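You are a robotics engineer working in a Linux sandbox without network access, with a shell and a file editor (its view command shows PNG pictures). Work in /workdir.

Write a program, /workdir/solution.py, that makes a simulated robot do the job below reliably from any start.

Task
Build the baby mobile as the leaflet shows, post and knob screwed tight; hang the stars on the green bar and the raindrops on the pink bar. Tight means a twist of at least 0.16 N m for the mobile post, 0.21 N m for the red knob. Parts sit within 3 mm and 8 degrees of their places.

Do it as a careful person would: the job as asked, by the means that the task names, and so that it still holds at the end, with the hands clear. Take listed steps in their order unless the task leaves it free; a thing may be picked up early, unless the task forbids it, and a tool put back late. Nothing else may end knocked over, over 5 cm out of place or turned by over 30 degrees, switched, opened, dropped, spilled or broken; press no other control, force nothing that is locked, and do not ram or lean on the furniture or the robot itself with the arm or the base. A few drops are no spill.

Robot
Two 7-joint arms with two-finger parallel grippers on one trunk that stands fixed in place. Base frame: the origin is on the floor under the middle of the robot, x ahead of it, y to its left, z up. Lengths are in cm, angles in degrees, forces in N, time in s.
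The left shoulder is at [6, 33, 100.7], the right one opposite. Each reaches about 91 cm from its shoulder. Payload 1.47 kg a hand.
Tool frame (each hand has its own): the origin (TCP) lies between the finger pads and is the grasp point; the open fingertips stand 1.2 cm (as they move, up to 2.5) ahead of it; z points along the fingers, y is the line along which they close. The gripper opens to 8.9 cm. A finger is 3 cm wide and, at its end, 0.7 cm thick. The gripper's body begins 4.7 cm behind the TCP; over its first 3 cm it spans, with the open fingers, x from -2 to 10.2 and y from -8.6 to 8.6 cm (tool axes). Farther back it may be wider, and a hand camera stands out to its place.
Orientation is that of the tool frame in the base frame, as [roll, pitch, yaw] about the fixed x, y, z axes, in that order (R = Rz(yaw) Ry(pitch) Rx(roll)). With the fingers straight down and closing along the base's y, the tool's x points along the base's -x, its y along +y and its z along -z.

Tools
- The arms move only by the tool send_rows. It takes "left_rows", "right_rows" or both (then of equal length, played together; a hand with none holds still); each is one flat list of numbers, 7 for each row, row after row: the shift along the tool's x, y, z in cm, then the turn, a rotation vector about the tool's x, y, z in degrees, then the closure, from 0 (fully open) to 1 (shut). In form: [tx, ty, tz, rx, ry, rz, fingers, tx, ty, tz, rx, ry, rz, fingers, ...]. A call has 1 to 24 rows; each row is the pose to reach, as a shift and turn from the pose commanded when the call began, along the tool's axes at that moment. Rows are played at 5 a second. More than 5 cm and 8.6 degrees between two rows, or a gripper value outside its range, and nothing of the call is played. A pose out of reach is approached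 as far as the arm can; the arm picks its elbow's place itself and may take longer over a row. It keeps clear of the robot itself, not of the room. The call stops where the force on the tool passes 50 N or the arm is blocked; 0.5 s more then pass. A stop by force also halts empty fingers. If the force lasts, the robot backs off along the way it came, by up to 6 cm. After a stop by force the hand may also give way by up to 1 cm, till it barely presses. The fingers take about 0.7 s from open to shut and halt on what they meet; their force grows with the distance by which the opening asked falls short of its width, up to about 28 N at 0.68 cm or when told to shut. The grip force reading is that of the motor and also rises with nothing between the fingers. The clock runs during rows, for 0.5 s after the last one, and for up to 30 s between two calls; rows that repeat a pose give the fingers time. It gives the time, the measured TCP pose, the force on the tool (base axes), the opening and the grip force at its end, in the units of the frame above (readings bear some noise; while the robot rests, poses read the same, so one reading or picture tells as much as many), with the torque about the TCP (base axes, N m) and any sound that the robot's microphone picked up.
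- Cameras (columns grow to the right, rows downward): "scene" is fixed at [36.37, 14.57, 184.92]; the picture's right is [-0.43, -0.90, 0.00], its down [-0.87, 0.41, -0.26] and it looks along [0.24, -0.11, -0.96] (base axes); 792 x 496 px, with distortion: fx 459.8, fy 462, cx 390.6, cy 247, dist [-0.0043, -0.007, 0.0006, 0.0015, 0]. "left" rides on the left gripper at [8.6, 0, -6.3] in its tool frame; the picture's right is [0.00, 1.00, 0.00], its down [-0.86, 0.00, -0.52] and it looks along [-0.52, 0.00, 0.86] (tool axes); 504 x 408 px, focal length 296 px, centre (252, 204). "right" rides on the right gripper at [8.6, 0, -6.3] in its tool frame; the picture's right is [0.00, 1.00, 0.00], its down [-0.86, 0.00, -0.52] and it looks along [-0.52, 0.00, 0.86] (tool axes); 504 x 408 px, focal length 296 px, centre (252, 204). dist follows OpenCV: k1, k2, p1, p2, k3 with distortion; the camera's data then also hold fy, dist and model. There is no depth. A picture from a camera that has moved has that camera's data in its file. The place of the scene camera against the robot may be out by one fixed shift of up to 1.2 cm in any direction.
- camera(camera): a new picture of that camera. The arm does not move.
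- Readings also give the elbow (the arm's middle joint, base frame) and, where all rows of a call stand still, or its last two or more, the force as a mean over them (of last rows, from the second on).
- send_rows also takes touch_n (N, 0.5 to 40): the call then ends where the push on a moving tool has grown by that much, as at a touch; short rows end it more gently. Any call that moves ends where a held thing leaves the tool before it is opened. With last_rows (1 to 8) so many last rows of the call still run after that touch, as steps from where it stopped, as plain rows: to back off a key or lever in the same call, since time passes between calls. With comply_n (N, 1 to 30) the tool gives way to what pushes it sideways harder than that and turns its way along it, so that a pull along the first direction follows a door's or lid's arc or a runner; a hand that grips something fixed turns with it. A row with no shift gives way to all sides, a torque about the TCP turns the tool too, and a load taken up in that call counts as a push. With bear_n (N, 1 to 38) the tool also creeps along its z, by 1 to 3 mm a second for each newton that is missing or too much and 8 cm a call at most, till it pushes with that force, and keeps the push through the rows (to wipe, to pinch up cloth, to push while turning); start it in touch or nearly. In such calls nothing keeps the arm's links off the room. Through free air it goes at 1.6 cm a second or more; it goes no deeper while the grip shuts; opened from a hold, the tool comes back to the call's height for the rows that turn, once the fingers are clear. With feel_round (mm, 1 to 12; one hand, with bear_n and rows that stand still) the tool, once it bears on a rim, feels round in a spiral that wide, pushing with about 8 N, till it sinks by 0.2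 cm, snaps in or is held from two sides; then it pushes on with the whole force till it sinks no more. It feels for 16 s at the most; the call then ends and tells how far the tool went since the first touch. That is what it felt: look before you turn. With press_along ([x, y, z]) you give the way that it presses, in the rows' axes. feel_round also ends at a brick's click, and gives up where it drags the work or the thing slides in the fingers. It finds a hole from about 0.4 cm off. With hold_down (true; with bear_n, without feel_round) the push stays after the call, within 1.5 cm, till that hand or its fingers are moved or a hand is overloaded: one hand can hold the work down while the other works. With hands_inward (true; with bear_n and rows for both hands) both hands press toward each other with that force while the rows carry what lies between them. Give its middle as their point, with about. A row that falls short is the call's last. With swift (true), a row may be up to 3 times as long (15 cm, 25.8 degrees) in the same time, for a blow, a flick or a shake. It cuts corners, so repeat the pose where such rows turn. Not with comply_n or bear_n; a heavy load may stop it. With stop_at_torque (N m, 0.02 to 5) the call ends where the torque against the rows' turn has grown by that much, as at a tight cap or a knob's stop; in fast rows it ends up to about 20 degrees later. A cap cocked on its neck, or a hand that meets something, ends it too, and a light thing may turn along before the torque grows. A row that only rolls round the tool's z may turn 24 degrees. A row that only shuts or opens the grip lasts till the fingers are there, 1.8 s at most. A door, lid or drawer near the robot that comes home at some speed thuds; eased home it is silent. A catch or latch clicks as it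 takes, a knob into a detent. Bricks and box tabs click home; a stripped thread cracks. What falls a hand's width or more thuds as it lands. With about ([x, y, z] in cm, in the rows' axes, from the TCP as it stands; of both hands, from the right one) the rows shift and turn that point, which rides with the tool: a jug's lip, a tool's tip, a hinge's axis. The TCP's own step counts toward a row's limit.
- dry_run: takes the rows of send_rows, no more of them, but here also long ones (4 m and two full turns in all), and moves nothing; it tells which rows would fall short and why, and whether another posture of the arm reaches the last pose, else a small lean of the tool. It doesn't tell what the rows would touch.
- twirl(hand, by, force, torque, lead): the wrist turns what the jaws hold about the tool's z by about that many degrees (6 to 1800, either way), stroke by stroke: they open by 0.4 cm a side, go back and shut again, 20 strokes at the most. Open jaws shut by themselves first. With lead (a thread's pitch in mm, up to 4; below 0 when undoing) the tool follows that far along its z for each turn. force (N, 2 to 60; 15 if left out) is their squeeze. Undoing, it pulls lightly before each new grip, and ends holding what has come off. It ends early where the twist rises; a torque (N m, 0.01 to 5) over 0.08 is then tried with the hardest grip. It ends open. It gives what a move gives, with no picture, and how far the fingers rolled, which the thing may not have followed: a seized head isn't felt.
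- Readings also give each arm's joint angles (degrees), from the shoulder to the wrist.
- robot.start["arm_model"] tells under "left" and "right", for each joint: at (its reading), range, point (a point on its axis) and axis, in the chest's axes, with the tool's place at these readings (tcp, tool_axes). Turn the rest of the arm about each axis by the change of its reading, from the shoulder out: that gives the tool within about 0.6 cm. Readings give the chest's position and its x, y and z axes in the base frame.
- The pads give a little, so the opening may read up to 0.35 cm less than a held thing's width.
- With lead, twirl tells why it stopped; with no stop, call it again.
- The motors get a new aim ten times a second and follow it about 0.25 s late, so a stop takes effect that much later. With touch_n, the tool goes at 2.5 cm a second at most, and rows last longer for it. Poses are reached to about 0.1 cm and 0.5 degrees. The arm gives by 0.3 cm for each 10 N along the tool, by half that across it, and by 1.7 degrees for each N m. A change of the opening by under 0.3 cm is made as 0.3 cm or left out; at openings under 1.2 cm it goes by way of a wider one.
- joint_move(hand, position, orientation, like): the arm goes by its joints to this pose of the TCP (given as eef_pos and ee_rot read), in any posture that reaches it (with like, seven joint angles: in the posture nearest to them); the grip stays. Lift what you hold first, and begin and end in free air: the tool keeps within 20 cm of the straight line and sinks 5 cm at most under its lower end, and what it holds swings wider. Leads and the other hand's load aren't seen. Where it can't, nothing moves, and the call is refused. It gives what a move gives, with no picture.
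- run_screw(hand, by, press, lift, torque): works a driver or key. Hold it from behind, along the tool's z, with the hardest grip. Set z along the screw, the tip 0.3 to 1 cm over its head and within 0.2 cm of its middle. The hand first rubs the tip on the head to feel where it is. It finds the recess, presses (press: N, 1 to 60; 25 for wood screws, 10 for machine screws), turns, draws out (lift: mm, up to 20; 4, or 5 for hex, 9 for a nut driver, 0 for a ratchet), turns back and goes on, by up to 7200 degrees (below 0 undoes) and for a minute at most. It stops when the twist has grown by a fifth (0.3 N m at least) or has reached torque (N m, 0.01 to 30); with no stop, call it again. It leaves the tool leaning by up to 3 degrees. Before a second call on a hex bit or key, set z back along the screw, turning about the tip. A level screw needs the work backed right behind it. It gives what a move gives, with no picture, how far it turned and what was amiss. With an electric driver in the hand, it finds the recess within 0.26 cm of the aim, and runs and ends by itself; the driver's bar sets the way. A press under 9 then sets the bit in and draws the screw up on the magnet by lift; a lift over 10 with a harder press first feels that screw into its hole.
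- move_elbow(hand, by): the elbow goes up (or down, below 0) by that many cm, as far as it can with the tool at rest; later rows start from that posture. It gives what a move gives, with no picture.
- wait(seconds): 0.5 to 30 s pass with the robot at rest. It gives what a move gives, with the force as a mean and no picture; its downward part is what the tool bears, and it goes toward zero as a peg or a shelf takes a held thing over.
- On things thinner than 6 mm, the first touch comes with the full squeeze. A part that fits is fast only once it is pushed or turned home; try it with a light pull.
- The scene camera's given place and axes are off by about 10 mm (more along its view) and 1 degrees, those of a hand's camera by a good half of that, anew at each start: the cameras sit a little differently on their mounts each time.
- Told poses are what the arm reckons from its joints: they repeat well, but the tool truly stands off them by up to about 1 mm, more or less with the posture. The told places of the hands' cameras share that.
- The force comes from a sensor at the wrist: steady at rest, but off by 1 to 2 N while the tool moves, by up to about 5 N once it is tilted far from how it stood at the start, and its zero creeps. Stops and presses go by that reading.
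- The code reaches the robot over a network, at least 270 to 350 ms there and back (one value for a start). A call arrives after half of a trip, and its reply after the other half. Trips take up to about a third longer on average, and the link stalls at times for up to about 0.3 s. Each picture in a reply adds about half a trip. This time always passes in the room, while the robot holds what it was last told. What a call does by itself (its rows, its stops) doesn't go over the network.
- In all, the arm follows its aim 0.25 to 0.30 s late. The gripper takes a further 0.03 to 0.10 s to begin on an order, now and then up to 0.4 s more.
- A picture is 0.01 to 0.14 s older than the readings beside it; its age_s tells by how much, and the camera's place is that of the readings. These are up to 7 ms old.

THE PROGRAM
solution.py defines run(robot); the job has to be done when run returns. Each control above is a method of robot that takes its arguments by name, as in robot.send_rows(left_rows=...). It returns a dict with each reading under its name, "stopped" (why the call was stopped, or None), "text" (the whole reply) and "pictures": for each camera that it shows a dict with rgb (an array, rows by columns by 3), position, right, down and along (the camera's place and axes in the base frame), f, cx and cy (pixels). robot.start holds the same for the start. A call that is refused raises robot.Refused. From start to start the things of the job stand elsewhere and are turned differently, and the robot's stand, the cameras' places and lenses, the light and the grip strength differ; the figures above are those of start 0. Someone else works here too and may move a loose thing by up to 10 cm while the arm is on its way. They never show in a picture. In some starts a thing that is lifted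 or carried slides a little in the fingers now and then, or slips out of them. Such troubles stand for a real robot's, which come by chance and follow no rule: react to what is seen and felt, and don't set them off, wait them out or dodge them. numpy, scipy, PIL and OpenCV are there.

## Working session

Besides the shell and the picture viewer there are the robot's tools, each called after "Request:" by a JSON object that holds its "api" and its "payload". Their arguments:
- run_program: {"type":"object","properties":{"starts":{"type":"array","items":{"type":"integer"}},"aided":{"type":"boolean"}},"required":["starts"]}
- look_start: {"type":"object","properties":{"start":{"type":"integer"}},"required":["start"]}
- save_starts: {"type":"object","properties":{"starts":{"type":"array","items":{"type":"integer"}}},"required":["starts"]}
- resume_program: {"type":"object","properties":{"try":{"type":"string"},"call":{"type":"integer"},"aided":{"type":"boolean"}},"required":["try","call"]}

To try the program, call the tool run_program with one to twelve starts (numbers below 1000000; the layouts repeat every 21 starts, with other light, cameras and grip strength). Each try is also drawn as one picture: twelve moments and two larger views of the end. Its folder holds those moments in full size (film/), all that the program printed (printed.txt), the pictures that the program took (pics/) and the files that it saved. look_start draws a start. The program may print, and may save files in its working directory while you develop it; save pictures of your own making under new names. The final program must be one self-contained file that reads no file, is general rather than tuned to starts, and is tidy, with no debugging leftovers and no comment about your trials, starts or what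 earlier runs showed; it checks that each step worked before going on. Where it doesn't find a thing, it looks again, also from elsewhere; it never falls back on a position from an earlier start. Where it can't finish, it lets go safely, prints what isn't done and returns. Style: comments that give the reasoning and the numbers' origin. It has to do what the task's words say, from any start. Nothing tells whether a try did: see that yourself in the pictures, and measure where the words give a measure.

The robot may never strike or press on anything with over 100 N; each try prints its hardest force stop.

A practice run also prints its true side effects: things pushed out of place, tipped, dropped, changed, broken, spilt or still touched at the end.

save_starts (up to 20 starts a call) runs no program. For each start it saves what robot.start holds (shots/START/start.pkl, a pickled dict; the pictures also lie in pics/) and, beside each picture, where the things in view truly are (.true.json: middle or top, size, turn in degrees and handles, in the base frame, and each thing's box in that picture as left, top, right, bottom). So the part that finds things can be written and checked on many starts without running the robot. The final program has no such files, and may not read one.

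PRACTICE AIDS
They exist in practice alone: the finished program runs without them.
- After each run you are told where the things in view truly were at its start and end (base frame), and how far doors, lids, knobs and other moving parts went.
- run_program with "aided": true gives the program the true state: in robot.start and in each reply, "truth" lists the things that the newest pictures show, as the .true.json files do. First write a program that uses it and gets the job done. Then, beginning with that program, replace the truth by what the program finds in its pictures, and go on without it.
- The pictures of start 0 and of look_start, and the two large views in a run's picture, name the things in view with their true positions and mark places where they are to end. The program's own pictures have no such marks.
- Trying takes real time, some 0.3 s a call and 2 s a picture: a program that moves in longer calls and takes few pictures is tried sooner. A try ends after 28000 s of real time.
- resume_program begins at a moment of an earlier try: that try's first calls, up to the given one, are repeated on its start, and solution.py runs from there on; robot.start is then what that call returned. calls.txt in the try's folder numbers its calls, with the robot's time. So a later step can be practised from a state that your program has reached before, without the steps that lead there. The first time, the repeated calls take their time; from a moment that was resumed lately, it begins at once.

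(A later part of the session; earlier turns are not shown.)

```bash
cd /workdir; wc -l m/*.py; cat mk.sh; cat m/0_head.py m/1_parts.py
```

```text
   121 m/0_head.py
   281 m/1_parts.py
   419 m/2_vision.py
   354 m/3_arm.py
   231 m/4_bench.py
   344 m/5_handle.py
   498 m/6_job.py
   129 m/9_dev.py
  2377 total
#!/bin/bash
# mk.sh [final]
cd /workdir
if [ "$1" = final ]; then cat m/[0-8]*.py > solution.py; else cat m/[0-9]*.py > solution.py; fi
OMP_NUM_THREADS=1 python -c "import solution" && wc -l solution.py
"""Builds the baby mobile: foot, post, drum, green bar, pink bar, knob, stars, raindrops.

Every part has a solid model. Its outline is fitted to the edges in the pictures, on the table,
in the fingers and on the mobile. A small planner chooses arm, grip and path from those poses.
Each step looks, acts and checks; one that did not work is begun again from a fresh look.

Units are cm, degrees, N and N m. A pose is a 4 x 4 matrix; most functions also take stacks.
"""
import contextlib
import copy
import functools
import itertools
from collections import namedtuple

import cv2
import numpy as np
from scipy.spatial import ConvexHull, cKDTree
from scipy.spatial.transform import Rotation

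TABLE = 74.0  # height of the table top
X, Y, Z = np.eye(3)


class Trouble(Exception):
    """An attempt did not work; its step may be begun again from a fresh look."""


# ---------------------------------------------------------------- geometry

def norm(v):
    return np.linalg.norm(v, axis=-1)


def unit(v):
    return v / np.maximum(norm(v), 1e-9)[..., None]


def ramp(value, zero, one):
    return np.clip((value - zero) / (one - zero), 0, 1)


def wrap(angle, period=360):
    return (angle + period / 2) % period - period / 2


def shift(offset):
    offset = np.asarray(offset, float)
    pose = np.tile(np.eye(4), offset.shape[:-1] + (1, 1))
    pose[..., :3, 3] = offset
    return pose


def turn(rotation_vector):
    vector = np.asarray(rotation_vector, float)
    pose = shift(np.zeros_like(vector))
    pose[..., :3, :3] = Rotation.from_rotvec(vector, degrees=True).as_matrix()
    return pose


def turns(axis, angles):
    return turn(np.outer(angles, axis))


def swing(pose, point, rotation_vector):
    """The pose after a turn about a point, both in the outer frame."""
    return shift(point) @ turn(rotation_vector) @ shift(-point) @ pose


def frame(z, x, origin=(0, 0, 0)):
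    z = unit(np.asarray(z, float))
    y = unit(np.cross(z, x))
    pose = shift(origin)
    pose[:3, :3] = np.column_stack([np.cross(y, z), y, z])
    return pose


def place(pose):
    return pose[..., :3, 3]


def rotation_vector(pose):
    return Rotation.from_matrix(pose[..., :3, :3]).as_rotvec(degrees=True)


def carry(pose, points):
    """Points of the pose's own frame, in the outer frame."""
    return points @ np.swapaxes(pose[..., :3, :3], -1, -2) + place(pose)[..., None, :]


def heading(v):
    return np.degrees(np.arctan2(v[..., 1], v[..., 0]))


def toward(angle):
    return np.array([np.cos(np.radians(angle)), np.sin(np.radians(angle)), 0])


def angle_between(a, b):
    return np.degrees(np.arccos(np.clip(np.sum(unit(a) * unit(b), -1), -1, 1)))


def thin(points, cell):
    """Indices of one point for each grid cell."""
    return np.unique(np.floor(points / cell).astype(int), axis=0, return_index=True)[1]


def grid(reach, cell):
    """Points of a level square grid round the origin."""
    steps = np.arange(-reach, reach, cell)
    return np.stack(np.meshgrid(steps, steps, [0.0]), -1).reshape(-1, 3)


def level_distance(a, b):
    return norm((a - b)[..., :2])


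inverse = np.linalg.inv


def alike(a, b, distance, angle):
    return norm(place(a) - place(b)) < distance and norm(rotation_vector(a @ inverse(b))) < angle


# ---------------------------------------------------------------- solid models

class Piece:
    """A convex solid of one colour, with sample points along its edges and on its faces."""

    def __init__(self, colour, corners):
        corners = np.asarray(corners, float)
        hull = ConvexHull(corners)
        self.colour, self.corners = colour, corners
        self.centre = corners.mean(0)
        self.radius = norm(corners - self.centre).max()
        self.planes = hull.equations[thin(hull.equations + 5e-5, 1e-4)]
        edges, skin = [], []
        for i, (triangle, neighbours) in enumerate(zip(hull.simplices, hull.neighbors)):
            for k, j in enumerate(neighbours):
                if i < j and hull.equations[i, :3] @ hull.equations[j, :3] < 0.99999:
                    a, b = corners[np.delete(triangle, k)]
                    count = int(norm(b - a) / 0.25) + 1
                    rest = np.r_[unit(b - a), self.centre, hull.equations[i], hull.equations[j]]
                    points = a + np.outer((np.arange(count) + 0.5) / count, b - a)
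                    edges.append(np.c_[points, np.tile(rest, (count, 1))])
            a, b, c = corners[triangle]
            u, v = np.meshgrid(*(np.linspace(0, 1, int(norm(side) / 0.5) + 2)
                                 for side in (b - a, c - a)))
            inside = u + v <= 1
            skin.append(a + np.outer(u[inside], b - a) + np.outer(v[inside], c - a))
        self.edges = np.vstack(edges)  # point, direction, piece's centre, the two faces' planes
        self.skin = np.vstack(skin)


def box(colour, xs, ys, zs):
    return Piece(colour, list(itertools.product(xs, ys, zs)))


def lathe(colour, profile, axis=Z, sides=24):
    """A round piece from (radius, position along the axis) pairs."""
    spokes = carry(turns(axis, np.arange(sides) * 360 / sides), Y[None])[:, 0]
    return Piece(colour, np.vstack([r * spokes + h * axis for r, h in profile]))


def hole(radius, height):
    """The mouth of a hole, drawn as a thin disc on its face."""
    return lathe('hole', [(radius, height - 0.01), (radius, height + 0.01)])


# A place to grip: the pads close along the axis, and the fingertips reach past the point by an
# overlap between least and most. The planner prefers grips of low cost.
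Grip = namedtuple('Grip', 'point axis width least most cost')
SAME, SPINS = np.eye(4)[None], turns(Z, range(0, 360, 15))


class Shape:
    """A kind of part.

    rests: turns that lay it on a stable side, those that suit the job better first.
    twins: turns that leave it as it was.
    """

    def __init__(self, colour, pieces, rests=SAME, twins=SAME, grips=()):
        self.colour, self.pieces, self.twins, self.grips = colour, pieces, twins, grips
        self.corners = np.vstack([p.corners for p in pieces])
        self.centre = (self.corners.min(0) + self.corners.max(0)) / 2
        self.radius = norm(self.corners - self.centre).max()
        self.edges = np.vstack([p.edges for p in pieces])
        self.edge_colours = np.concatenate([[p.colour] * len(p.edges) for p in pieces])
        skin = np.vstack([p.skin for p in pieces])
        self.skin = skin[thin(skin, 0.5)]
        rests = np.array(rests) @ shift(-self.centre)
        self.rests = shift(np.outer(-carry(rests, self.corners)[..., 2].min(1), Z)) @ rests

    def distance(self, points):
        """How far the points are outside it: exact off its faces, a little short off its edges."""
        return np.min([(points @ p.planes[:, :3].T + p.planes[:, 3]).max(-1) for p in self.pieces], 0)

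    def plus(self, other, pose, colour=None):
        """This shape with another one added to it."""
        added = [Piece(colour or p.colour, carry(pose, p.corners)) for p in other.pieces]
        return Shape(self.colour, self.pieces + added)

    def rolled(self, pose):
        """The pose, and those that look the same but have another side up, about 30 degrees apart."""
        poses = pose @ self.twins
        return poses[thin(poses[:, 2, :3] + 0.25, 0.5)]

    def rest_of(self, pose):
        """The number of the rest that is nearest to this pose."""
        ups = (pose @ self.twins)[:, 2, :3]
        return int((ups @ self.rests[:, 2, :3].T).max(0).argmax())


def cross_bar(colour, notch):
    """A bar along x; its half-depth notch is on top (notch = 1) or underneath (-1)."""
    def block(xs, zs):  # with its long edges rounded
        return Piece(colour, [*itertools.product(xs, (-1.2, 1.2), np.multiply(zs, 0.88)),
                              *itertools.product(xs, (-1.12, 1.12), zs)])

    pieces = [block((-1.225, 1.225), (0, -0.8 * notch)), hole(0.55, 0), hole(0.55, -0.8 * notch)]
    bead = [(0.43, 12.53), (0.7, 12.88), (0.71, 13.36), (0.3, 13.8)]
    for end in (-1, 1):
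        pieces += [block((1.225 * end, 10 * end), (-0.8, 0.8)), lathe('wood', bead, X * end, 12),
                   lathe('wood', [(0.43, 10), (0.43, 12.6)], X * end, 12)]
    # 3.4 cm off the middle the fingers clear the other bar and leave the hole in view.
    grips = [Grip(X * x, axis, width, -0.1, 0.9, x / 3 - 1) for x in (3.4, 5.8, 8.3)
             for axis, width in ((Y, 2.4), (Z, 1.6))]
    return Shape(colour, pieces, turns(X, (0, 90, 180)), turns(Z, (0, 180)), grips)


def ornament(colour, polygons, middle, edge_rests, body_grips=()):
    """An ornament cut from 1.6 cm board: its ring round the z axis, its body toward -x."""
    ring = [[r * toward(b) for r in (1.15, 1.8) for b in (a, a + 15)] for a in range(0, 360, 15)]
    pieces = [Piece(colour, [corner + z * Z for corner in polygon for z in (-0.8, 0.8)])
              for polygon in ring + polygons]
    rests = [np.eye(4)] + [frame(-toward(a), Z).T for a in edge_rests]
    grips = [Grip(0 * X, toward(90 + a), 3.6, -0.1, 0.9, abs(a) / 40) for a in range(-45, 46, 15)]
    grips += [Grip(middle, Z, 1.6, 0, 1.2, 1), *body_grips]
    return Shape(colour, pieces, rests, turns(X, (0, 180)), grips)


def star():
    middle = -4.17 * X
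    arm = ((0, 0), (1.6, -36), (2.78, -3.5), (2.78, 3.5), (1.6, 36))
    arms = [[middle + r * toward(a + b) for r, b in arm] for a in range(0, 360, 72)]
    # Its points are farther apart than a pad is wide, so the body's edge gives no firm grip.
    return ornament('yellow', arms, middle, (180, 108))


def raindrop():
    middle = -5.45 * X
    outline = [middle + 2.3 * toward(a) for a in range(60, 301, 10)]
    outline += [-1.65 * X + y * Y for y in (-0.5, 0.5)]
    grips = [Grip(middle, toward(90 + a), 4.6, -0.1, 0.9, 0.8) for a in (-15, 0, 15)]
    return ornament('blue', [outline], middle, (82,), grips)


# Outer sizes are those of the parts; the inner ones were measured in close pictures of them.
FOOT = Shape('wood', [lathe('wood', [(7.5, 0), (7.52, 2.0), (7.2, 2.4)], sides=64),
                      lathe('steel', [(0.4, 2.4), (0.4, 3.7)], sides=12)],
             twins=SPINS, grips=[Grip(3.2 * Z, Y, 0.8, -0.25, 0.55, 0)])
# Lying, the post rests on its base and the end of its shaft. From above, the fingers only reach
# the shaft's last centimetre before the stud meets the palm.
POST = Shape('wood', [lathe('wood', [(2.2, 0), (2.2, 1.7), (1.25, 3.0)], sides=32),
                      lathe('wood', [(1.25, 3.0), (1.25, 17.0)]),
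                      lathe('wood', [(0.5, 17.0), (0.5, 21.5)], sides=16),
                      lathe('steel', [(0.37, 21.5), (0.37, 22.8)], sides=12)],
             turns(Y, (0, 93.5)), SPINS,
             [Grip(Z * h, Y, 2.5, 0.35, 1.2, abs(h - 9) / 8) for h in (4.6, 7, 9.5, 12, 14.5)]
             + [Grip(Z * 16.45, Y, 2.5, 0.5, 0.55, 1.5), Grip(Z, Y, 4.4, 0.2, 1.2, 2)])
DRUM = Shape('white', [lathe('shade', [(2.8, -1.45), (2.8, 1.45)], sides=40),
                       *(lathe('white', [(2.8, z), (2.8, 0.98 * z)], sides=40) for z in (-1.5, 1.5)),
                       hole(0.55, 1.5), hole(0.55, -1.5)],
             turns(Y, (0, 90)), np.vstack([SPINS, turn(180 * Y) @ SPINS]),
             [Grip(0 * Z, Y, 5.6, -0.3, 0.9, 0)])
# The knob also lies still on either of its two bevels.
KNOB = Shape('red', [lathe('red', [(1.06, -1.4), (1.6, -0.82), (1.6, 0.68), (0.89, 1.4)]),
                     hole(0.42, -1.4)],
             turns(Y, (0, 90, 180, 47, 134)), SPINS,
             [Grip(0 * Z, Y, 3.2, 0, 0.6, 0), Grip(0 * Z, Z, 2.8, 0.4, 1.0, 1)])
GREEN, PINK, STAR, RAINDROP = cross_bar('green', 1), cross_bar('pink', -1), star(), raindrop()
# The leaflet is a 42 cm sheet that leans back over its base; its lower edge is the x axis.
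LEAN = np.tan(np.radians(30))
LEAFLET = Shape('paper', [Piece('paper', [(x, y + (z - 0.3) * LEAN, z) for x in (-21, 21)
                                          for y in (0, 0.1) for z in (0.3, 26.5)]),
                          box('mask', (-21, 21), (0.8, 19.3), (0, 0.1))])

# Where each part belongs in the foot's frame, from stacking their heights. The leaflet shows each
# ring midway between the bar's end and the bead; its middle hangs 0.72 cm under the peg's axis.
PLAY = 0.72
HUNG = turns(Z, (0, 180, 90, 270)) @ frame(X, Z, (11.26, 0, 23.2 - PLAY))
PLACES = {POST: [shift(2.4 * Z)], DRUM: [shift(20.9 * Z)], GREEN: [shift(23.2 * Z)],
          PINK: [shift(23.2 * Z) @ turn(90 * Z)], KNOB: [shift(25.4 * Z)],
          STAR: HUNG[:2], RAINDROP: HUNG[2:]}
# The room that the mobile takes up, whichever way its bars point.
ENVELOPE = Shape('mask', [lathe('mask', [(radius, low), (radius, high)])
                          for radius, low, high in ((7.5, 0, 2.4), (2.2, 0, 26.8), (13.8, 22.4, 24))])


class Body:
    """A thing and where it is: in the base frame or, while it is held, in its tool's frame."""

    def __init__(self, name, shape, pose=None, holder=None):
        self.name, self.shape, self.pose, self.holder = name, shape, pose, holder
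        self.sure = False  # whether a hand's camera has seen it there

    def at(self, pose):
        return Body(self.name, self.shape, pose, self.holder)

    def seen_from(self, view):
        """Its pose in the base frame at the time of that picture."""
        return view.tool @ self.pose if self.holder else self.pose

    @property
    def middle(self):
        return carry(self.pose, self.shape.centre[None])[0]

    @property
    def height(self):
        """Of its lowest point over the table."""
        return carry(self.pose, self.shape.corners)[:, 2].min() - TABLE

    def laid_flat(self):
        """As it would lie on the table, on the stable side that is nearest to its pose."""
        ups = (self.shape.rests[:, None] @ self.shape.twins)[..., 2, :3].reshape(-1, 3) @ self.pose[:3, :3].T
        up = ups[ups[:, 2].argmax()]
        level = self.at(swing(self.pose, self.middle, unit(np.cross(up, Z)) * angle_between(up, Z)))
        return self.at(shift(-level.height * Z) @ level.pose)


# ---------------------------------------------------------------- the hand's own shape

OPEN = 8.88  # widest opening
PAD = 1.5    # half a finger's width


def fingertip(gap):
    """How far the fingertips stand ahead of the TCP: the linkage draws them back as it opens."""
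    return np.interp(gap, (0, 1.3, 2.7, 4.5, 6.2, OPEN), (2.44, 2.51, 2.53, 2.39, 2.1, 1.26))


# Each finger as its camera sees it, from the pad's face and the tip; fitted to many pictures.
# Pieces of the colour 'mask' only hide things.
FINGERS = [Shape('black', [box('black', (-1.61, 1.61), (side * 0.055, side * 0.67), (-3.0, -0.44)),
                           box('black', (-1.39, 1.39), (side * -0.025, side * 0.055), (-5.5, -0.35)),
                           box('mask', (-1.3, 1.75), (side * 0.055, side * 1.0), (-6.5, -2.3)),
                           box('mask', (-1.0, 2.0), (side * 0.3, side * 4.5), (-8.0, -4.0))])
           for side in (-1, 1)]


def hand_balls(gap):
    """Balls (x, y, z, radius) in the tool frame that fill the hand at this opening."""
    tip, balls = fingertip(gap), []
    knuckle = np.array([np.interp(gap, (1.8, OPEN), ends) for ends in ((4.6, 7.2), (-4.7, -6.8))])
    for side in (-1, 1):
        balls += [(x, side * (gap / 2 + y), tip, 0) for x in (-PAD, PAD) for y in (0, 0.7)]
        for xs, depths, r in (((-1.15, 0, 1.15), (0.35, 1.0), 0.35),
                              ((-0.85, 0.85), (1.7, 2.7, 3.7), 0.65)):
            balls += [(x, side * (gap / 2 + r), tip - d, r) for x in xs for d in depths]
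        for y, z in np.linspace((gap / 2 + 1.6, tip - 5), knuckle, 3):
            balls.append((0, side * y, z, 1.5))
        balls += [(0, side * 2.8, -7.3, 2.6), (0, side * 1.6, -11.5, 3.8)]
    balls += [(0, 0, -7.3, 2.6), (-4.3, 0, -10.2, 2.5), (9.2, 0, -8.3, 2.1), (6.3, 0, -10.2, 1.5)]
    return np.array(balls + [(0, 0, z, 4.2) for z in (-16, -20, -24)])


class Holds(namedtuple('Holds', 'poses widths prices')):
    """Ways to hold a part: the tool's poses in the part's frame, and the widths between the pads."""

    def where(self, choice):
        return Holds(*(field[choice] for field in self))

    def dearer(self, extra):
        """With these prices added: the cheapest first, and those of infinite price left out."""
        prices = self.prices + extra
        order = np.argsort(prices)[:np.isfinite(prices).sum()]
        return Holds(self.poses, self.widths, prices).where(order)

    @property
    def count(self):
        return len(self.prices)


@functools.cache
def holds_of(shape):
    """Each grip from every side, at several depths, in the pads' middle or toward their edges."""
    around = (turns(Y, range(0, 360, 15))[:, None] @ turns(Z, (0, 180))).reshape(-1, 4, 4)
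    found = []
    for grip in shape.grips:
        facing = X if grip.axis @ Z else Z
        base = frame(facing, np.cross(grip.axis, facing), grip.point)
        balls = hand_balls(grip.width + 0.6)
        for overlap in np.arange(grip.most, grip.least - 0.01, -0.2):
            for aside in (0, -0.8, 0.8):
                poses = base @ around @ shift((aside, 0, overlap - fingertip(grip.width)))
                poses = poses[(shape.distance(carry(poses, balls[:, :3])) - balls[:, 3]).min(1) > 0.19]
                # A part's origin is its hole, which the camera should see.
                hidden = ramp(-place(inverse(poses))[:, 0], 1, 3)
                prices = grip.cost + 2 * (grip.most - overlap) + 0.8 * abs(aside) + hidden
                found += [(twin @ poses, np.full(len(poses), grip.width), prices) for twin in shape.twins]
    holds = Holds(*map(np.concatenate, zip(*found)))
    return holds.where(thin(holds.poses.reshape(-1, 16) + 0.0123, 0.05))
```

```bash
cd /workdir; cat m/3_arm.py
```

```text
# ---------------------------------------------------------------- arm kinematics

APART = 19  # the robot lets a wrist come about 18 cm near the other arm's column


class Chain:
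    """One arm's joints, in degrees, from the model that the robot gives at the start."""

    def __init__(self, start, side):
        model = start['arm_model'][side]
        chest, tool = shift(start['chest position']), shift(model['tcp'])
        chest[:3, :3] = np.transpose(start['chest axes'])
        tool[:3, :3] = np.transpose(model['tool_axes'])
        self.tool = chest @ frame(tool[:3, 2], tool[:3, 0], place(tool))
        self.at, self.range = np.array(model['at']), np.array(model['range'])
        self.points = carry(chest, np.array(model['point']))
        self.axes = unit(np.array(model['axis']) @ chest[:3, :3].T)
        # With all joints at zero the arm stands straight up in the x-z plane.
        upright, points, axes = (part[0] for part in self.forward(np.zeros((1, 7))))
        self.shoulder = points[0]
        self.neighbour = carry(chest, np.array(model['point']) * (1, -1, 1))[0]  # the other shoulder
        self.signs = np.sign(axes @ (Y + Z))
        links = np.diff(points[[0, 3, 4]], axis=0)
        self.lengths, self.slants = norm(links), np.arctan2(links[:, 0], links[:, 2])
        self.wrist_side, _, self.wrist_back = np.abs(place(upright) - points[4])

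    def forward(self, joints):
        """Tool poses, joint points and joint axes for a stack of joint angles."""
        steps = turn(((joints - self.at)[..., None] * self.axes).reshape(-1, 3)).reshape(-1, 7, 4, 4)
        steps[..., :3, 3] = self.points - np.einsum('njab,jb->nja', steps[..., :3, :3], self.points)
        for j in range(1, 7):
            steps[:, j] = steps[:, j - 1] @ steps[:, j]
        points = np.einsum('njab,jb->nja', steps[..., :3, :3], self.points) + place(steps)
        return steps[:, 6] @ self.tool, points, np.einsum('njab,jb->nja', steps[..., :3, :3], self.axes)

    def solve(self, poses):
        """Elbow-up joint angles for a stack of tool poses, and their strain (inf: out of reach)."""
        up, down = self.branch(poses, 1), self.branch(poses, -1)
        better = down[1] < up[1]
        return np.where(better[:, None], down[0], up[0]), np.where(better, down[1], up[1])

    def branch(self, poses, bend):
        """The wrist sits to the forearm's side of the tool's axis, so the two are found in turns."""
        along, (upper, fore) = poses[:, :3, 2], self.lengths
        back = place(poses) - self.wrist_back * along - self.shoulder
        forearm = unit(back) - 0.4 * Z
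        for _ in range(6):
            side = -bend * unit(forearm - along * np.sum(forearm * along, 1, keepdims=True))
            wrist = back + self.wrist_side * side
            out, span = unit(wrist * (X + Y)), norm(wrist)
            elbow = np.arccos(np.clip((span ** 2 - upper ** 2 - fore ** 2) / (2 * upper * fore), -1, 1))
            lean = (np.arctan2(norm(wrist[:, :2]), wrist[:, 2])
                    - np.arctan2(fore * np.sin(elbow), upper + fore * np.cos(elbow)))
            dip = (lean + elbow - self.slants[1])[:, None]
            before, forearm = forearm, out * np.sin(dip) + Z * np.cos(dip)
        hinge = np.cross(along, side)

        def roll(a, b, axis):
            return np.arctan2(np.sum(np.cross(a, b) * axis, 1), np.sum(a * b, 1))

        joints = np.degrees(np.column_stack([
            np.arctan2(out[:, 1], out[:, 0]), lean - self.slants[0], 0 * lean,
            elbow + self.slants[0] - self.slants[1], roll(np.cross(Z, out), hinge, forearm),
            roll(forearm, along, hinge), roll(-side, poses[:, :3, 0], along)])) * self.signs
        room = np.minimum(joints - self.range[:, 0], self.range[:, 1] - joints).min(1)
        elbow, wrist_turn, wrist_bend = np.degrees(elbow), np.abs(joints[:, 4]), np.abs(joints[:, 5])
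        apart = level_distance(wrist + self.shoulder, self.neighbour) - APART
        reached = ((elbow > 12) & (room > 12) & (wrist_turn < 135) & (apart > 3)
                   & (norm(forearm - before) < 0.02))
        # A straight elbow or wrist leaves the arm no way to make small corrections.
        strain = (2 * ramp(elbow, 40, 10) ** 2 + ramp(room, 40, 10) + ramp(wrist_bend, 35, 10)
                  + (wrist_turn / 110) ** 2 + (joints[:, 6] / 220) ** 2 + 0.5 * (bend < 0)
                  + ramp(apart, 12, 3))
        return joints, np.where(reached, strain, np.inf)

    def follow(self, poses, joints):
        """The joint angles by which the robot will track these rows, or None if it cannot.

        Like its controller, this takes the least joint motion from each row to the next.
        """
        path = []
        for pose in poses:
            before = joints
            for _ in range(8):
                now, points, axes = (part[0] for part in self.forward(joints[None]))
                error = np.r_[(place(pose) - place(now)) / 30,
                              np.radians(rotation_vector(pose @ inverse(now)))]
                if norm(error) < 2e-3:
                    break
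                jacobian = np.vstack([np.cross(axes, place(now) - points).T / 30, axes.T])
                joints = joints + np.degrees(
                    jacobian.T @ np.linalg.solve(jacobian @ jacobian.T + 1e-3 * np.eye(6), error))
            room = np.minimum(joints - self.range[:, 0], self.range[:, 1] - joints).min()
            if norm(error) > 4e-3 or room < 2 or np.abs(joints - before).max() > 25:
                return None
            path.append(joints)

    def links(self, joints):
        """Balls along the forearm and wrist, for a stack of joint angles."""
        points = self.forward(joints)[1]
        share = np.linspace(0, 1, 5)[:, None]
        return points[:, 3, None] * (1 - share) + points[:, 4, None] * share, np.full(5, 6.0)


def straight(start, goal, step=3.0, step_angle=7.0):
    """Rows along a straight line, with no more than these steps between them."""
    offset, vector = place(goal) - place(start), rotation_vector(goal @ inverse(start))
    count = int(max(norm(offset) / step, norm(vector) / step_angle)) + 1
    share = np.arange(1, count + 1)[:, None] / count
    poses = turn(share * vector) @ start
    poses[:, :3, 3] = place(start) + share * offset
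    return poses


class Room:
    """What must not be touched: the table's plane and the skins of the given bodies."""

    FAR = 4.0  # larger gaps are all as good

    def __init__(self, bodies):
        points = [carry(b.pose, b.shape.skin) for b in bodies] + [np.zeros((1, 3))]
        self.tree = cKDTree(np.vstack(points))

    def gap(self, centres, radii, table=True):
        """For each set of balls, its least distance from anything."""
        distance = self.tree.query(centres, distance_upper_bound=np.max(radii) + self.FAR)[0]
        if table:
            distance = np.minimum(distance, centres[..., 2] - TABLE)
        return np.minimum((distance - radii).min(-1), self.FAR)

    def hand_gap(self, poses, gap, table=True):
        balls = hand_balls(gap)
        return self.gap(carry(poses, balls[:, :3]), balls[:, 3], table)

    def body_gap(self, poses, shape, table=True):
        return self.gap(carry(poses, shape.skin[thin(shape.skin, 0.9)]), 0, table)


# ---------------------------------------------------------------- moving an arm

SPARE = 1.3  # how much wider than a part the fingers open


class Arm:
    """Moves one arm and keeps its latest readings."""

    def __init__(self, robot, side):
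        self.robot, self.side = robot, side
        self.chain = Chain(robot.start, side)
        self.outward = np.sign(self.chain.shoulder[1])
        self.closure, self.held, self.parked = 0.0, None, False
        self.gripped = self.first_seen = None  # the held part's pose at first: as aimed, as fitted
        self.missed = []  # poses that it did not get to
        self.random = np.random.default_rng(0)
        self.read(robot.start)
        self.camera = Camera(robot.start['pictures'][side], self.pose)

    def read(self, reply):
        def reading(name):
            return np.array(reply[f'{self.side}_{name}'], float)

        self.pose = shift(reading('eef_pos'))
        self.pose[:3, :3] = Rotation.from_euler('xyz', reading('ee_rot'), degrees=True).as_matrix()
        self.joints, self.gap = reading('joint angles'), float(reading('finger_gap'))
        self.force, self.torque = reading('contact_force'), reading('torque')

    def rest(self):
        self.read(self.robot.wait(seconds=0.5))

    def look(self):
        """A View from the hand, taken at rest so that picture and reading agree."""
        self.rest()
        picture = self.robot.camera(camera=self.side)['pictures'][self.side]
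        fingers = [Body('finger', shape, shift((0, side * self.gap / 2, fingertip(self.gap))), self)
                   for shape, side in zip(FINGERS, (-1, 1))]
        return View(picture, self.camera, self.pose, fingers)

    def send(self, poses, **options):
        """Plays the poses as rows; tells why it stopped, if it did.

        Rows count from the measured pose, so each call also makes up for the last one's error.
        """
        for first in range(0, len(poses), 24):
            if first and not alike(self.pose, poses[first], 5, 8.6):  # the most that a row may step
                return 'it fell short'
            steps = inverse(self.pose) @ np.array(poses[first:first + 24])
            rows = np.c_[place(steps), rotation_vector(steps), np.full(len(steps), self.closure)]
            reply = self.robot.send_rows(**{self.side + '_rows': rows.ravel().tolist()}, **options)
            self.read(reply)
            if self.held and self.gap < 0.3:
                lost = self.unload()
                lost.sure = False
                raise Trouble(f'the {lost.name} slipped out of the fingers')
            if reply['stopped']:
                return reply['stopped']
        return None

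    def play(self, poses):
        self.parked = False
        stopped = self.send(poses)
        if stopped or norm(place(self.pose) - place(poses[-1])) > 1.0:
            self.missed.append(poses[-1])
            raise Trouble(f'the {self.side} arm did not arrive: {stopped or "out of reach"}')

    def line(self, goal, step=3.0, step_angle=7.0):
        self.play(straight(self.pose, goal, step, step_angle))

    def settle(self, goal):
        """Goes to a near pose as exactly as the readings can tell."""
        for _ in range(3):
            self.line(goal, 1.5, 5)
            if alike(goal, self.pose, 0.035, 0.16):
                break

    def feel(self, goal, step=0.2, force=3.0):
        """Goes slowly toward the goal; True if it touched something on the way."""
        return bool(self.send(straight(self.pose, goal, step, 2), touch_n=force))

    def approach(self, goal):
        """Brings the empty fingers to a part, ready to stop should they meet something."""
        if not self.feel(goal, 0.4, 5):
            self.settle(goal)
        elif norm(place(goal) - place(self.pose)) > 0.4:
            self.missed.append(goal)
            raise Trouble(f'the {self.side} fingers met something')

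    def fingers(self, gap):
        closure = float(np.clip(1 - gap / OPEN, 0, 1))
        if abs(closure - self.closure) > 0.01:
            self.closure = closure
            self.send([self.pose])

    def grip(self, width):
        """Shuts the fingers; True if they stop at that width. The pads give by up to 0.35 cm."""
        self.fingers(0)
        return -0.5 < self.gap - width < 0.3

    def let_go(self, back):
        """Opens a little and draws the fingers back along their length."""
        if self.closure == 1:
            self.fingers(self.gap + SPARE)
        self.line(self.pose @ shift(-back * Z), 1.5)

    def unload(self):
        """Books the held body as lying where it is now."""
        body, self.held = self.held, None
        body.pose, body.holder = self.pose @ body.pose, None
        return body

    def upright(self, point, roll):
        """The tool pointing down at the point, rolled clockwise from the middle of the last joint."""
        pose = frame(-Z, point - self.chain.shoulder, point)
        return pose @ turn((roll + self.outward * self.chain.solve(pose[None])[0][0, 6]) * Z)

    def roll_to(self, goal, angle):
        """Rolls the empty hand by that angle about its own axis, and ends at the goal."""
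        self.play(goal @ turns(Z, np.linspace(-angle, 0, int(abs(angle) / 20) + 2)))
        self.settle(goal)

    def clearance(self, room, poses, joints):
        """The least distance of hand, forearm and load from anything, for each pose."""
        links, radii = self.chain.links(joints)
        gaps = np.min([room.hand_gap(poses, self.gap), room.gap(links, radii),
                       level_distance(links, self.chain.neighbour).min(1) - APART], 0)
        if self.held:
            gaps = np.minimum(gaps, room.body_gap(poses @ self.held.pose, self.held.shape))
        # The arm's own column stands under its shoulder; the hand is about 12 cm in radius.
        return np.minimum(gaps, level_distance(place(poses), self.chain.shoulder) - 22)

    def rows_along(self, corners):
        """Evenly spaced rows, and their joint angles, along a polyline of joint angles."""
        joints = np.vstack([np.linspace(a, b, int(np.abs(b - a).max() / 2) + 2)
                            for a, b in zip(corners, corners[1:])])
        poses = self.chain.forward(joints)[0]
        steps = inverse(poses[:-1]) @ poses[1:]
        size = np.maximum(norm(place(steps)) / (3.0 if self.held else 4.0),
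                          norm(rotation_vector(steps)) / 7.5)
        length = np.r_[0, np.cumsum(size)]
        marks = np.linspace(0, length[-1], int(length[-1]) + 2)
        joints = np.column_stack([np.interp(marks, length, column) for column in joints.T])
        return self.chain.forward(joints)[0], joints

    def doorways(self, pose, joints, count):
        """Joint angles at the pose or, ever more often, at a pose 10 cm back from it or over it."""
        ways = (Z, -pose[:3, 2], unit((self.chain.shoulder - place(pose)) * (X + Y)))
        paths = (self.chain.follow(straight(pose, shift(10 * way) @ pose), joints) for way in ways)
        ends = np.array([joints] + [path[-1] for path in paths if path is not None])
        far = self.random.random(count) < np.linspace(-0.2, 2, count)
        return ends[far * self.random.integers(len(ends), size=count), None]

    def detours(self, goal, end, hazard, count=600):
        """Polylines of joint angles to the goal, over random corners; the cheapest first.

        hazard(points) is the price of carrying the load over those points.
        """
        first, last = self.doorways(self.pose, self.joints, count), self.doorways(goal, end, count)
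        share = self.random.choice((0, 0.15, 0.35), (count, 2, 1)) * [[1], [-1]] + [[0], [1]]
        detour = self.random.normal((0, -14, 0, 6, 0, 0, 0), (14, 14, 0, 18, 0, 10, 0), (count, 2, 7))
        detour[..., 5] -= detour[..., 1] + detour[..., 3]  # the wrist keeps the tool's pitch
        detour *= (2.5 * np.linspace(0, 1, count) ** 1.3)[:, None, None]
        middle = np.clip(first + share * (last - first) + detour, *(self.chain.range + (8, -8)).T)
        corners = np.concatenate([0 * first + self.joints, first, middle, last, 0 * last + end], 1)
        halves = corners.repeat(2, 1)
        halves = (halves[:, 1:] + halves[:, :-1]) / 2
        points = place(self.chain.forward(halves.reshape(-1, 7))[0]).reshape(count, -1, 3)
        price = norm(np.diff(points, axis=1)).sum(1) + 0.1 * norm(np.diff(corners, axis=1)).sum(1)
        if self.held:
            price += hazard(points).sum(1)
        return corners[np.argsort(price)]

    def route(self, goal, room, hazard):
        """Rows to the goal that keep clear of the room, or None."""
        (end,), (strain,) = self.chain.solve(goal[None])
        if strain == np.inf:
            return None
        at_ends = self.clearance(room, np.array([self.pose, goal]), np.array([self.joints, end]))
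        for margin in (2.5, 1.8, 1.2, 1.2):  # the arm cuts corners by about 1 cm
            for way in self.detours(goal, end, hazard):
                poses, joints = self.rows_along(way)
                poses[-1] = goal
                gone = np.r_[0, np.cumsum(norm(np.diff(place(poses), axis=0)))]
                need = np.minimum(margin, np.minimum(at_ends[0] + gone / 8,
                                                     at_ends[1] + (gone[-1] - gone) / 8) - 0.25)
                if (self.clearance(room, poses, joints) < need).any():
                    continue
                joints = self.chain.follow(poses, self.joints)
                if joints is not None and room.gap(*self.chain.links(joints)).min() > 0.5:
                    return poses[1:]
        return None

    def strain(self, poses):
        """The price of each pose for this arm; poses like one that it has missed cost more."""
        strain = self.chain.solve(poses)[1]
        for missed in self.missed:
            parallel = norm((poses - missed)[:, :3, :3]).max(1) < 0.4
            strain += 3 * (parallel & (norm(place(poses) - place(missed)) < 12))
        return strain

    def park(self):
        """Also takes the elbow-up posture that all plans assume; rows slowly drift away from it."""
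        joints = self.chain.solve(self.parking[None])[0][0]
        if np.abs(joints - self.joints).max() > 8:
            angles = Rotation.from_matrix(self.parking[:3, :3]).as_euler('xyz', degrees=True)
            self.read(self.robot.joint_move(hand=self.side, position=place(self.parking).tolist(),
                                            orientation=angles.tolist(), like=joints.tolist()))
        self.parked = True

    @property
    def parking(self):
        """Beside the work, high over the table, the camera facing away from the robot."""
        return frame(-Z, X + 0.8 * self.outward * Y, self.chain.shoulder + (27, 23 * self.outward, 3))
```

```bash
cd /workdir; cat m/4_bench.py
```

```text
# ---------------------------------------------------------------- knowing where things are

SPOTS = grid(115, 0.6)[in_work_area(grid(115, 0.6))] + TABLE * Z
CLOSE = 0.55  # the share of an outline that has to lie on edges for a fit to be believed


class Bench:
    """The two arms, and what is known about the things on the table."""

    def __init__(self, robot):
        self.robot = robot
        self.arms = [Arm(robot, 'left'), Arm(robot, 'right')]
        self.scene_camera = Camera(robot.start['pictures']['scene'])
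        self.leaflet, self.mobile = Body('leaflet', LEAFLET), Body('foot', FOOT)
        self.post, self.drum, self.knob = Body('post', POST), Body('drum', DRUM), Body('knob', KNOB)
        self.green, self.pink = Body('green bar', GREEN), Body('pink bar', PINK)
        # Large things come first, so that small ones are not sought in their colours.
        self.bodies = [self.leaflet, self.mobile, self.green, self.pink, self.post,
                       Body('star', STAR), Body('star', STAR), Body('raindrop', RAINDROP),
                       Body('raindrop', RAINDROP), self.knob, self.drum]
        self.table = None
        self.hung = {}  # ornament: seat

    def others(self, *bodies):
        return [b for b in self.bodies if b.pose is not None and not b.holder and b not in bodies]

    def hiding(self, body):
        """All that may hide the body from a hand's camera."""
        return self.others(body) + [a.held for a in self.arms if a.held and a.held is not body]

    def free_seats(self, shape):
        return [seat for seat in PLACES[shape] if not any(np.allclose(seat, s) for s in self.hung.values())]

    def off_table(self, points):
        """How far points are outside the part of the table that is known to be there."""
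        return (points[..., :2] @ self.table[:, :2].T + self.table[:, 2]).max(-1)

    def hazard(self, points):
        """A price for having a part over these points: what falls off the table is lost for good."""
        return np.maximum(self.off_table(points) + 8, 0)

    def nearest_arm(self, point):
        return min(self.arms, key=lambda arm: level_distance(arm.chain.shoulder, point))

    # ------------------------------------------------------------ going places

    def go(self, arm, goal):
        """Moves an arm clear of everything, once the other one is out of its way."""
        for other in self.arms:
            if other is not arm:
                self.park(other)
        self.travel(arm, goal)

    def travel(self, arm, goal):
        rows = arm.route(goal, Room(self.others()), self.hazard)
        if rows is None:
            arm.missed.append(goal)
            raise Trouble(f'the {arm.side} arm has no free way')
        arm.play(rows)
        if abs(arm.joints[2]) > 25:  # the elbow has swung out on the way
            arm.read(self.robot.move_elbow(hand=arm.side, by=15))

    def park(self, arm):
        if not arm.parked:
            self.travel(arm, arm.parking)
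            arm.park()

    # ------------------------------------------------------------ looking

    def scene(self):
        return View(self.robot.camera(camera='scene')['pictures']['scene'], self.scene_camera)

    def sought(self, body, views, others, near=None, reach=15):
        """The best Fit of the body near a point or anywhere, or None."""
        spots = SPOTS if near is None else SPOTS[level_distance(SPOTS, near) < reach]
        if body is not self.mobile:
            if self.mobile.pose is not None:  # it may have fallen on the foot
                spots = spots + np.outer(level_distance(spots, place(self.mobile.pose)) < 6.5, 2.4 * Z)
            return locate(body, views, others, spots)
        result = locate(Body('foot', FOOT), views, others, spots)
        if result is None or body.shape is FOOT:
            return result
        return self.turned(shift(place(result.body.pose) - place(body.pose)) @ body.pose, views, others)

    def turned(self, pose, views, others):
        """The best Fit of the mobile at this place, whichever way its bars point by now."""
        yaws = [0] if self.green in self.bodies else range(-90, 90, 15)
        return max((fit([self.mobile.at(each)], [STANDING], views, others, (2, 1, 0.5, 0.15))[0]
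                    for each in pose @ turns(Z, yaws)), key=lambda each: each.worth)

    def believe(self, body, result, sure=True):
        """Takes over a fitted pose: for sure if the edges support it, else only as a hint."""
        if result is None or sure and result.support < CLOSE:
            return False
        body.pose, body.sure = result.body.pose, sure
        if body is self.mobile:
            body.pose = frame(Z, body.pose[:3, 0], place(body.pose) * (X + Y) + TABLE * Z)
        return True

    def survey(self):
        """Finds everything, and learns how the three cameras really sit."""
        for arm in self.arms:
            arm.park()
            arm.fingers(OPEN)
        scene = self.scene()
        for body in self.bodies:
            self.believe(body, self.sought(body, [scene], self.others(body)), sure=False)
        views = [view for arm in self.arms for view in self.calibrate(arm)]
        for body in self.bodies[1:]:
            near = None if body.pose is None else body.middle
            nearest = views if near is None else sorted(
                views, key=lambda view: level_distance(place(view.tool), near))[:4]
            seen = [b for b in self.others(body) if b.sure or b is self.leaflet]
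            self.believe(body, self.sought(body, nearest, seen, near, 7))
        seen = [body for body in self.bodies if body.sure]
        if len(seen) < 5:
            raise Trouble('too few parts are in sight')
        fit(seen, [FIXED] * len(seen), [scene], (), (4, 3, 2, 1.2, 0.6, 0.3), self.scene_camera)
        if not any(self.believe(self.leaflet, self.sought(self.leaflet, each, seen), sure=False)
                   for each in ([scene], views)):
            raise Trouble('the leaflet is not in sight')
        base = carry(self.leaflet.pose, np.array([(x, y, 0) for x in (-19, 19) for y in (2, 17)]))
        self.table = table_sides(scene, np.vstack([base, *(body.middle for body in seen)]))

    def find_rest(self):
        """Seeks afresh what the hands have not seen yet; its first sighting may have been wrong."""
        rest = [body for body in self.bodies[1:] if not body.sure]
        for body in rest:
            body.pose = None
        for body in rest:
            self.find(body)

    def calibrate(self, arm):
        """Four views from one spot, a quarter roll apart.

        The camera's error turns with the hand while the parts stay put, so the fit can tell the
        two apart. The fingers, whose place is known, tie the camera to the tool.
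        """
        middles = np.array([b.middle for b in self.others(self.leaflet)] + [65 * X])
        out = middles[np.argsort(level_distance(middles, arm.chain.shoulder))[:5]].mean(0)
        out = (out - arm.chain.shoulder) * (X + Y)
        spot = arm.chain.shoulder * (X + Y) + unit(out) * min(norm(out), 56) + (TABLE + 24) * Z
        self.go(arm, arm.upright(spot, -135))
        views = [arm.look()]
        for _ in range(3):
            arm.roll_to(arm.pose @ turn(90 * Z), 90)
            views.append(arm.look())
        fingers, bare = views[0].fingers, [view.without_fingers() for view in views]
        fit(fingers, [FIXED] * 2, bare, (), (1.6, 1.2, 0.6, 0.3, 0.15), arm.camera)
        seen = []
        for body in self.others(self.leaflet):
            result = self.sought(body, views, seen + [b for b in self.others() if b is self.leaflet],
                                 body.middle, 7)
            seen += [result.body] if result else []
        slacks = [LEANING if body.shape is POST else LYING for body in seen]
        fit(seen + fingers, slacks + [FIXED] * 2, bare, camera=arm.camera)
        return views

    def refresh(self, view, *apart):
        """Checks that the things in view are where they were; someone may have moved one."""
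        for body in self.others(*apart):
            if not view.inside(view.project(body.middle[None]))[0]:
                continue
            result, = fit([body], [LEVEL], [view], self.hiding(body), (0.6, 0.3, 0.15))
            if result.support > CLOSE or result.bad < 40 or body is self.leaflet:
                continue
            if not self.believe(body, self.sought(body, [view], self.hiding(body), body.middle)):
                self.believe(body, self.sought(body, [self.scene()], self.others(body), body.middle),
                             sure=False)

    def sight(self, body, views):
        """Measures a loose body in close views; it is sought round its place if it is not there."""
        result = way_up(refit(body, views, self.hiding(body)), body.pose, views, self.hiding(body))
        if result.support < 0.8:  # it may even have moved between the views
            again = self.sought(body, views[-1:], self.hiding(body), body.middle)
            if again and again.support > result.support + 0.1:
                result = again
        if not self.believe(body, result):
            body.sure = False
            raise Trouble(f'the {body.name} is not where it was')

    def inspect(self, point):
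        """Views of the point from two sides, by the nearer hand."""
        arm = self.nearest_arm(point)
        out = unit((point - arm.chain.shoulder) * (X + Y))
        ways = np.vstack([frame(out * np.sin(tilt) - Z * np.cos(tilt), out) @ turns(Z, range(0, 360, 30))
                          for tilt in np.radians((0, 20, 40))])
        rays = carry(ways @ arm.camera.told, np.outer((28, 36, 48), Z))
        poses = (shift(point - rays) @ ways[:, None]).reshape(-1, 4, 4)
        lines = point - place(poses @ arm.camera.told)
        # While the place of the post or of the mobile is in doubt, the hand stays above their height.
        lowest = TABLE + (12 if self.post.sure and self.mobile.sure else 31)
        free = (Room(self.others()).hand_gap(poses, arm.gap) > 3) & (place(poses)[:, 2] > lowest)
        prices = np.where(free, arm.strain(poses) + norm(lines) / 15, np.inf)
        views = []
        for _ in range(2):
            best = prices.argmin()
            if prices[best] < np.inf:
                self.go(arm, poses[best])
                views.append(arm.look())
                prices += 3 * ramp(angle_between(lines, lines[best]), 45, 0)
        return views

    def find(self, body):
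        """Looks from the scene camera, where the body was last, then all over the table."""
        for arm in self.arms:
            self.park(arm)
        hint = self.sought(body, [self.scene()], self.others(body))
        points = [b.middle for b in (hint and hint.body, body) if b and b.pose is not None]
        points = [point * (X + Y) + TABLE * Z for point in points]
        self.believe(body, hint, sure=False)
        points += [spot for spot in grid(100, 25) + TABLE * Z if self.off_table(spot) < 12]
        for point in points:
            views = self.inspect(point)
            results = [self.sought(body, views, self.others(body))] if views else []
            if views and body is not self.mobile and level_distance(point, place(self.mobile.pose)) < 25:
                results += self.perched(body, views)
            # Chance matches with other things' edges are worth about 1.5, true ones 4 and more.
            results = [result for result in results if result and result.worth > 2.5]
            if self.believe(body, max(results, key=lambda result: result.worth, default=None)):
                return
        raise Trouble(f'the {body.name} is nowhere to be seen')

    def perched(self, body, views):
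        """Fits of the body on the mobile, where it may have landed on or over its place."""
        yaws = range(-90, 90, 15) if body in (self.green, self.pink) else [0]
        return [fit([body.at(self.mobile.pose @ shift(height * Z) @ seat @ yaw)], [LEANING], views,
                    self.others(body))[0]
                for seat in self.free_seats(body.shape) for height in (0, 1.2) for yaw in turns(Z, yaws)]
```

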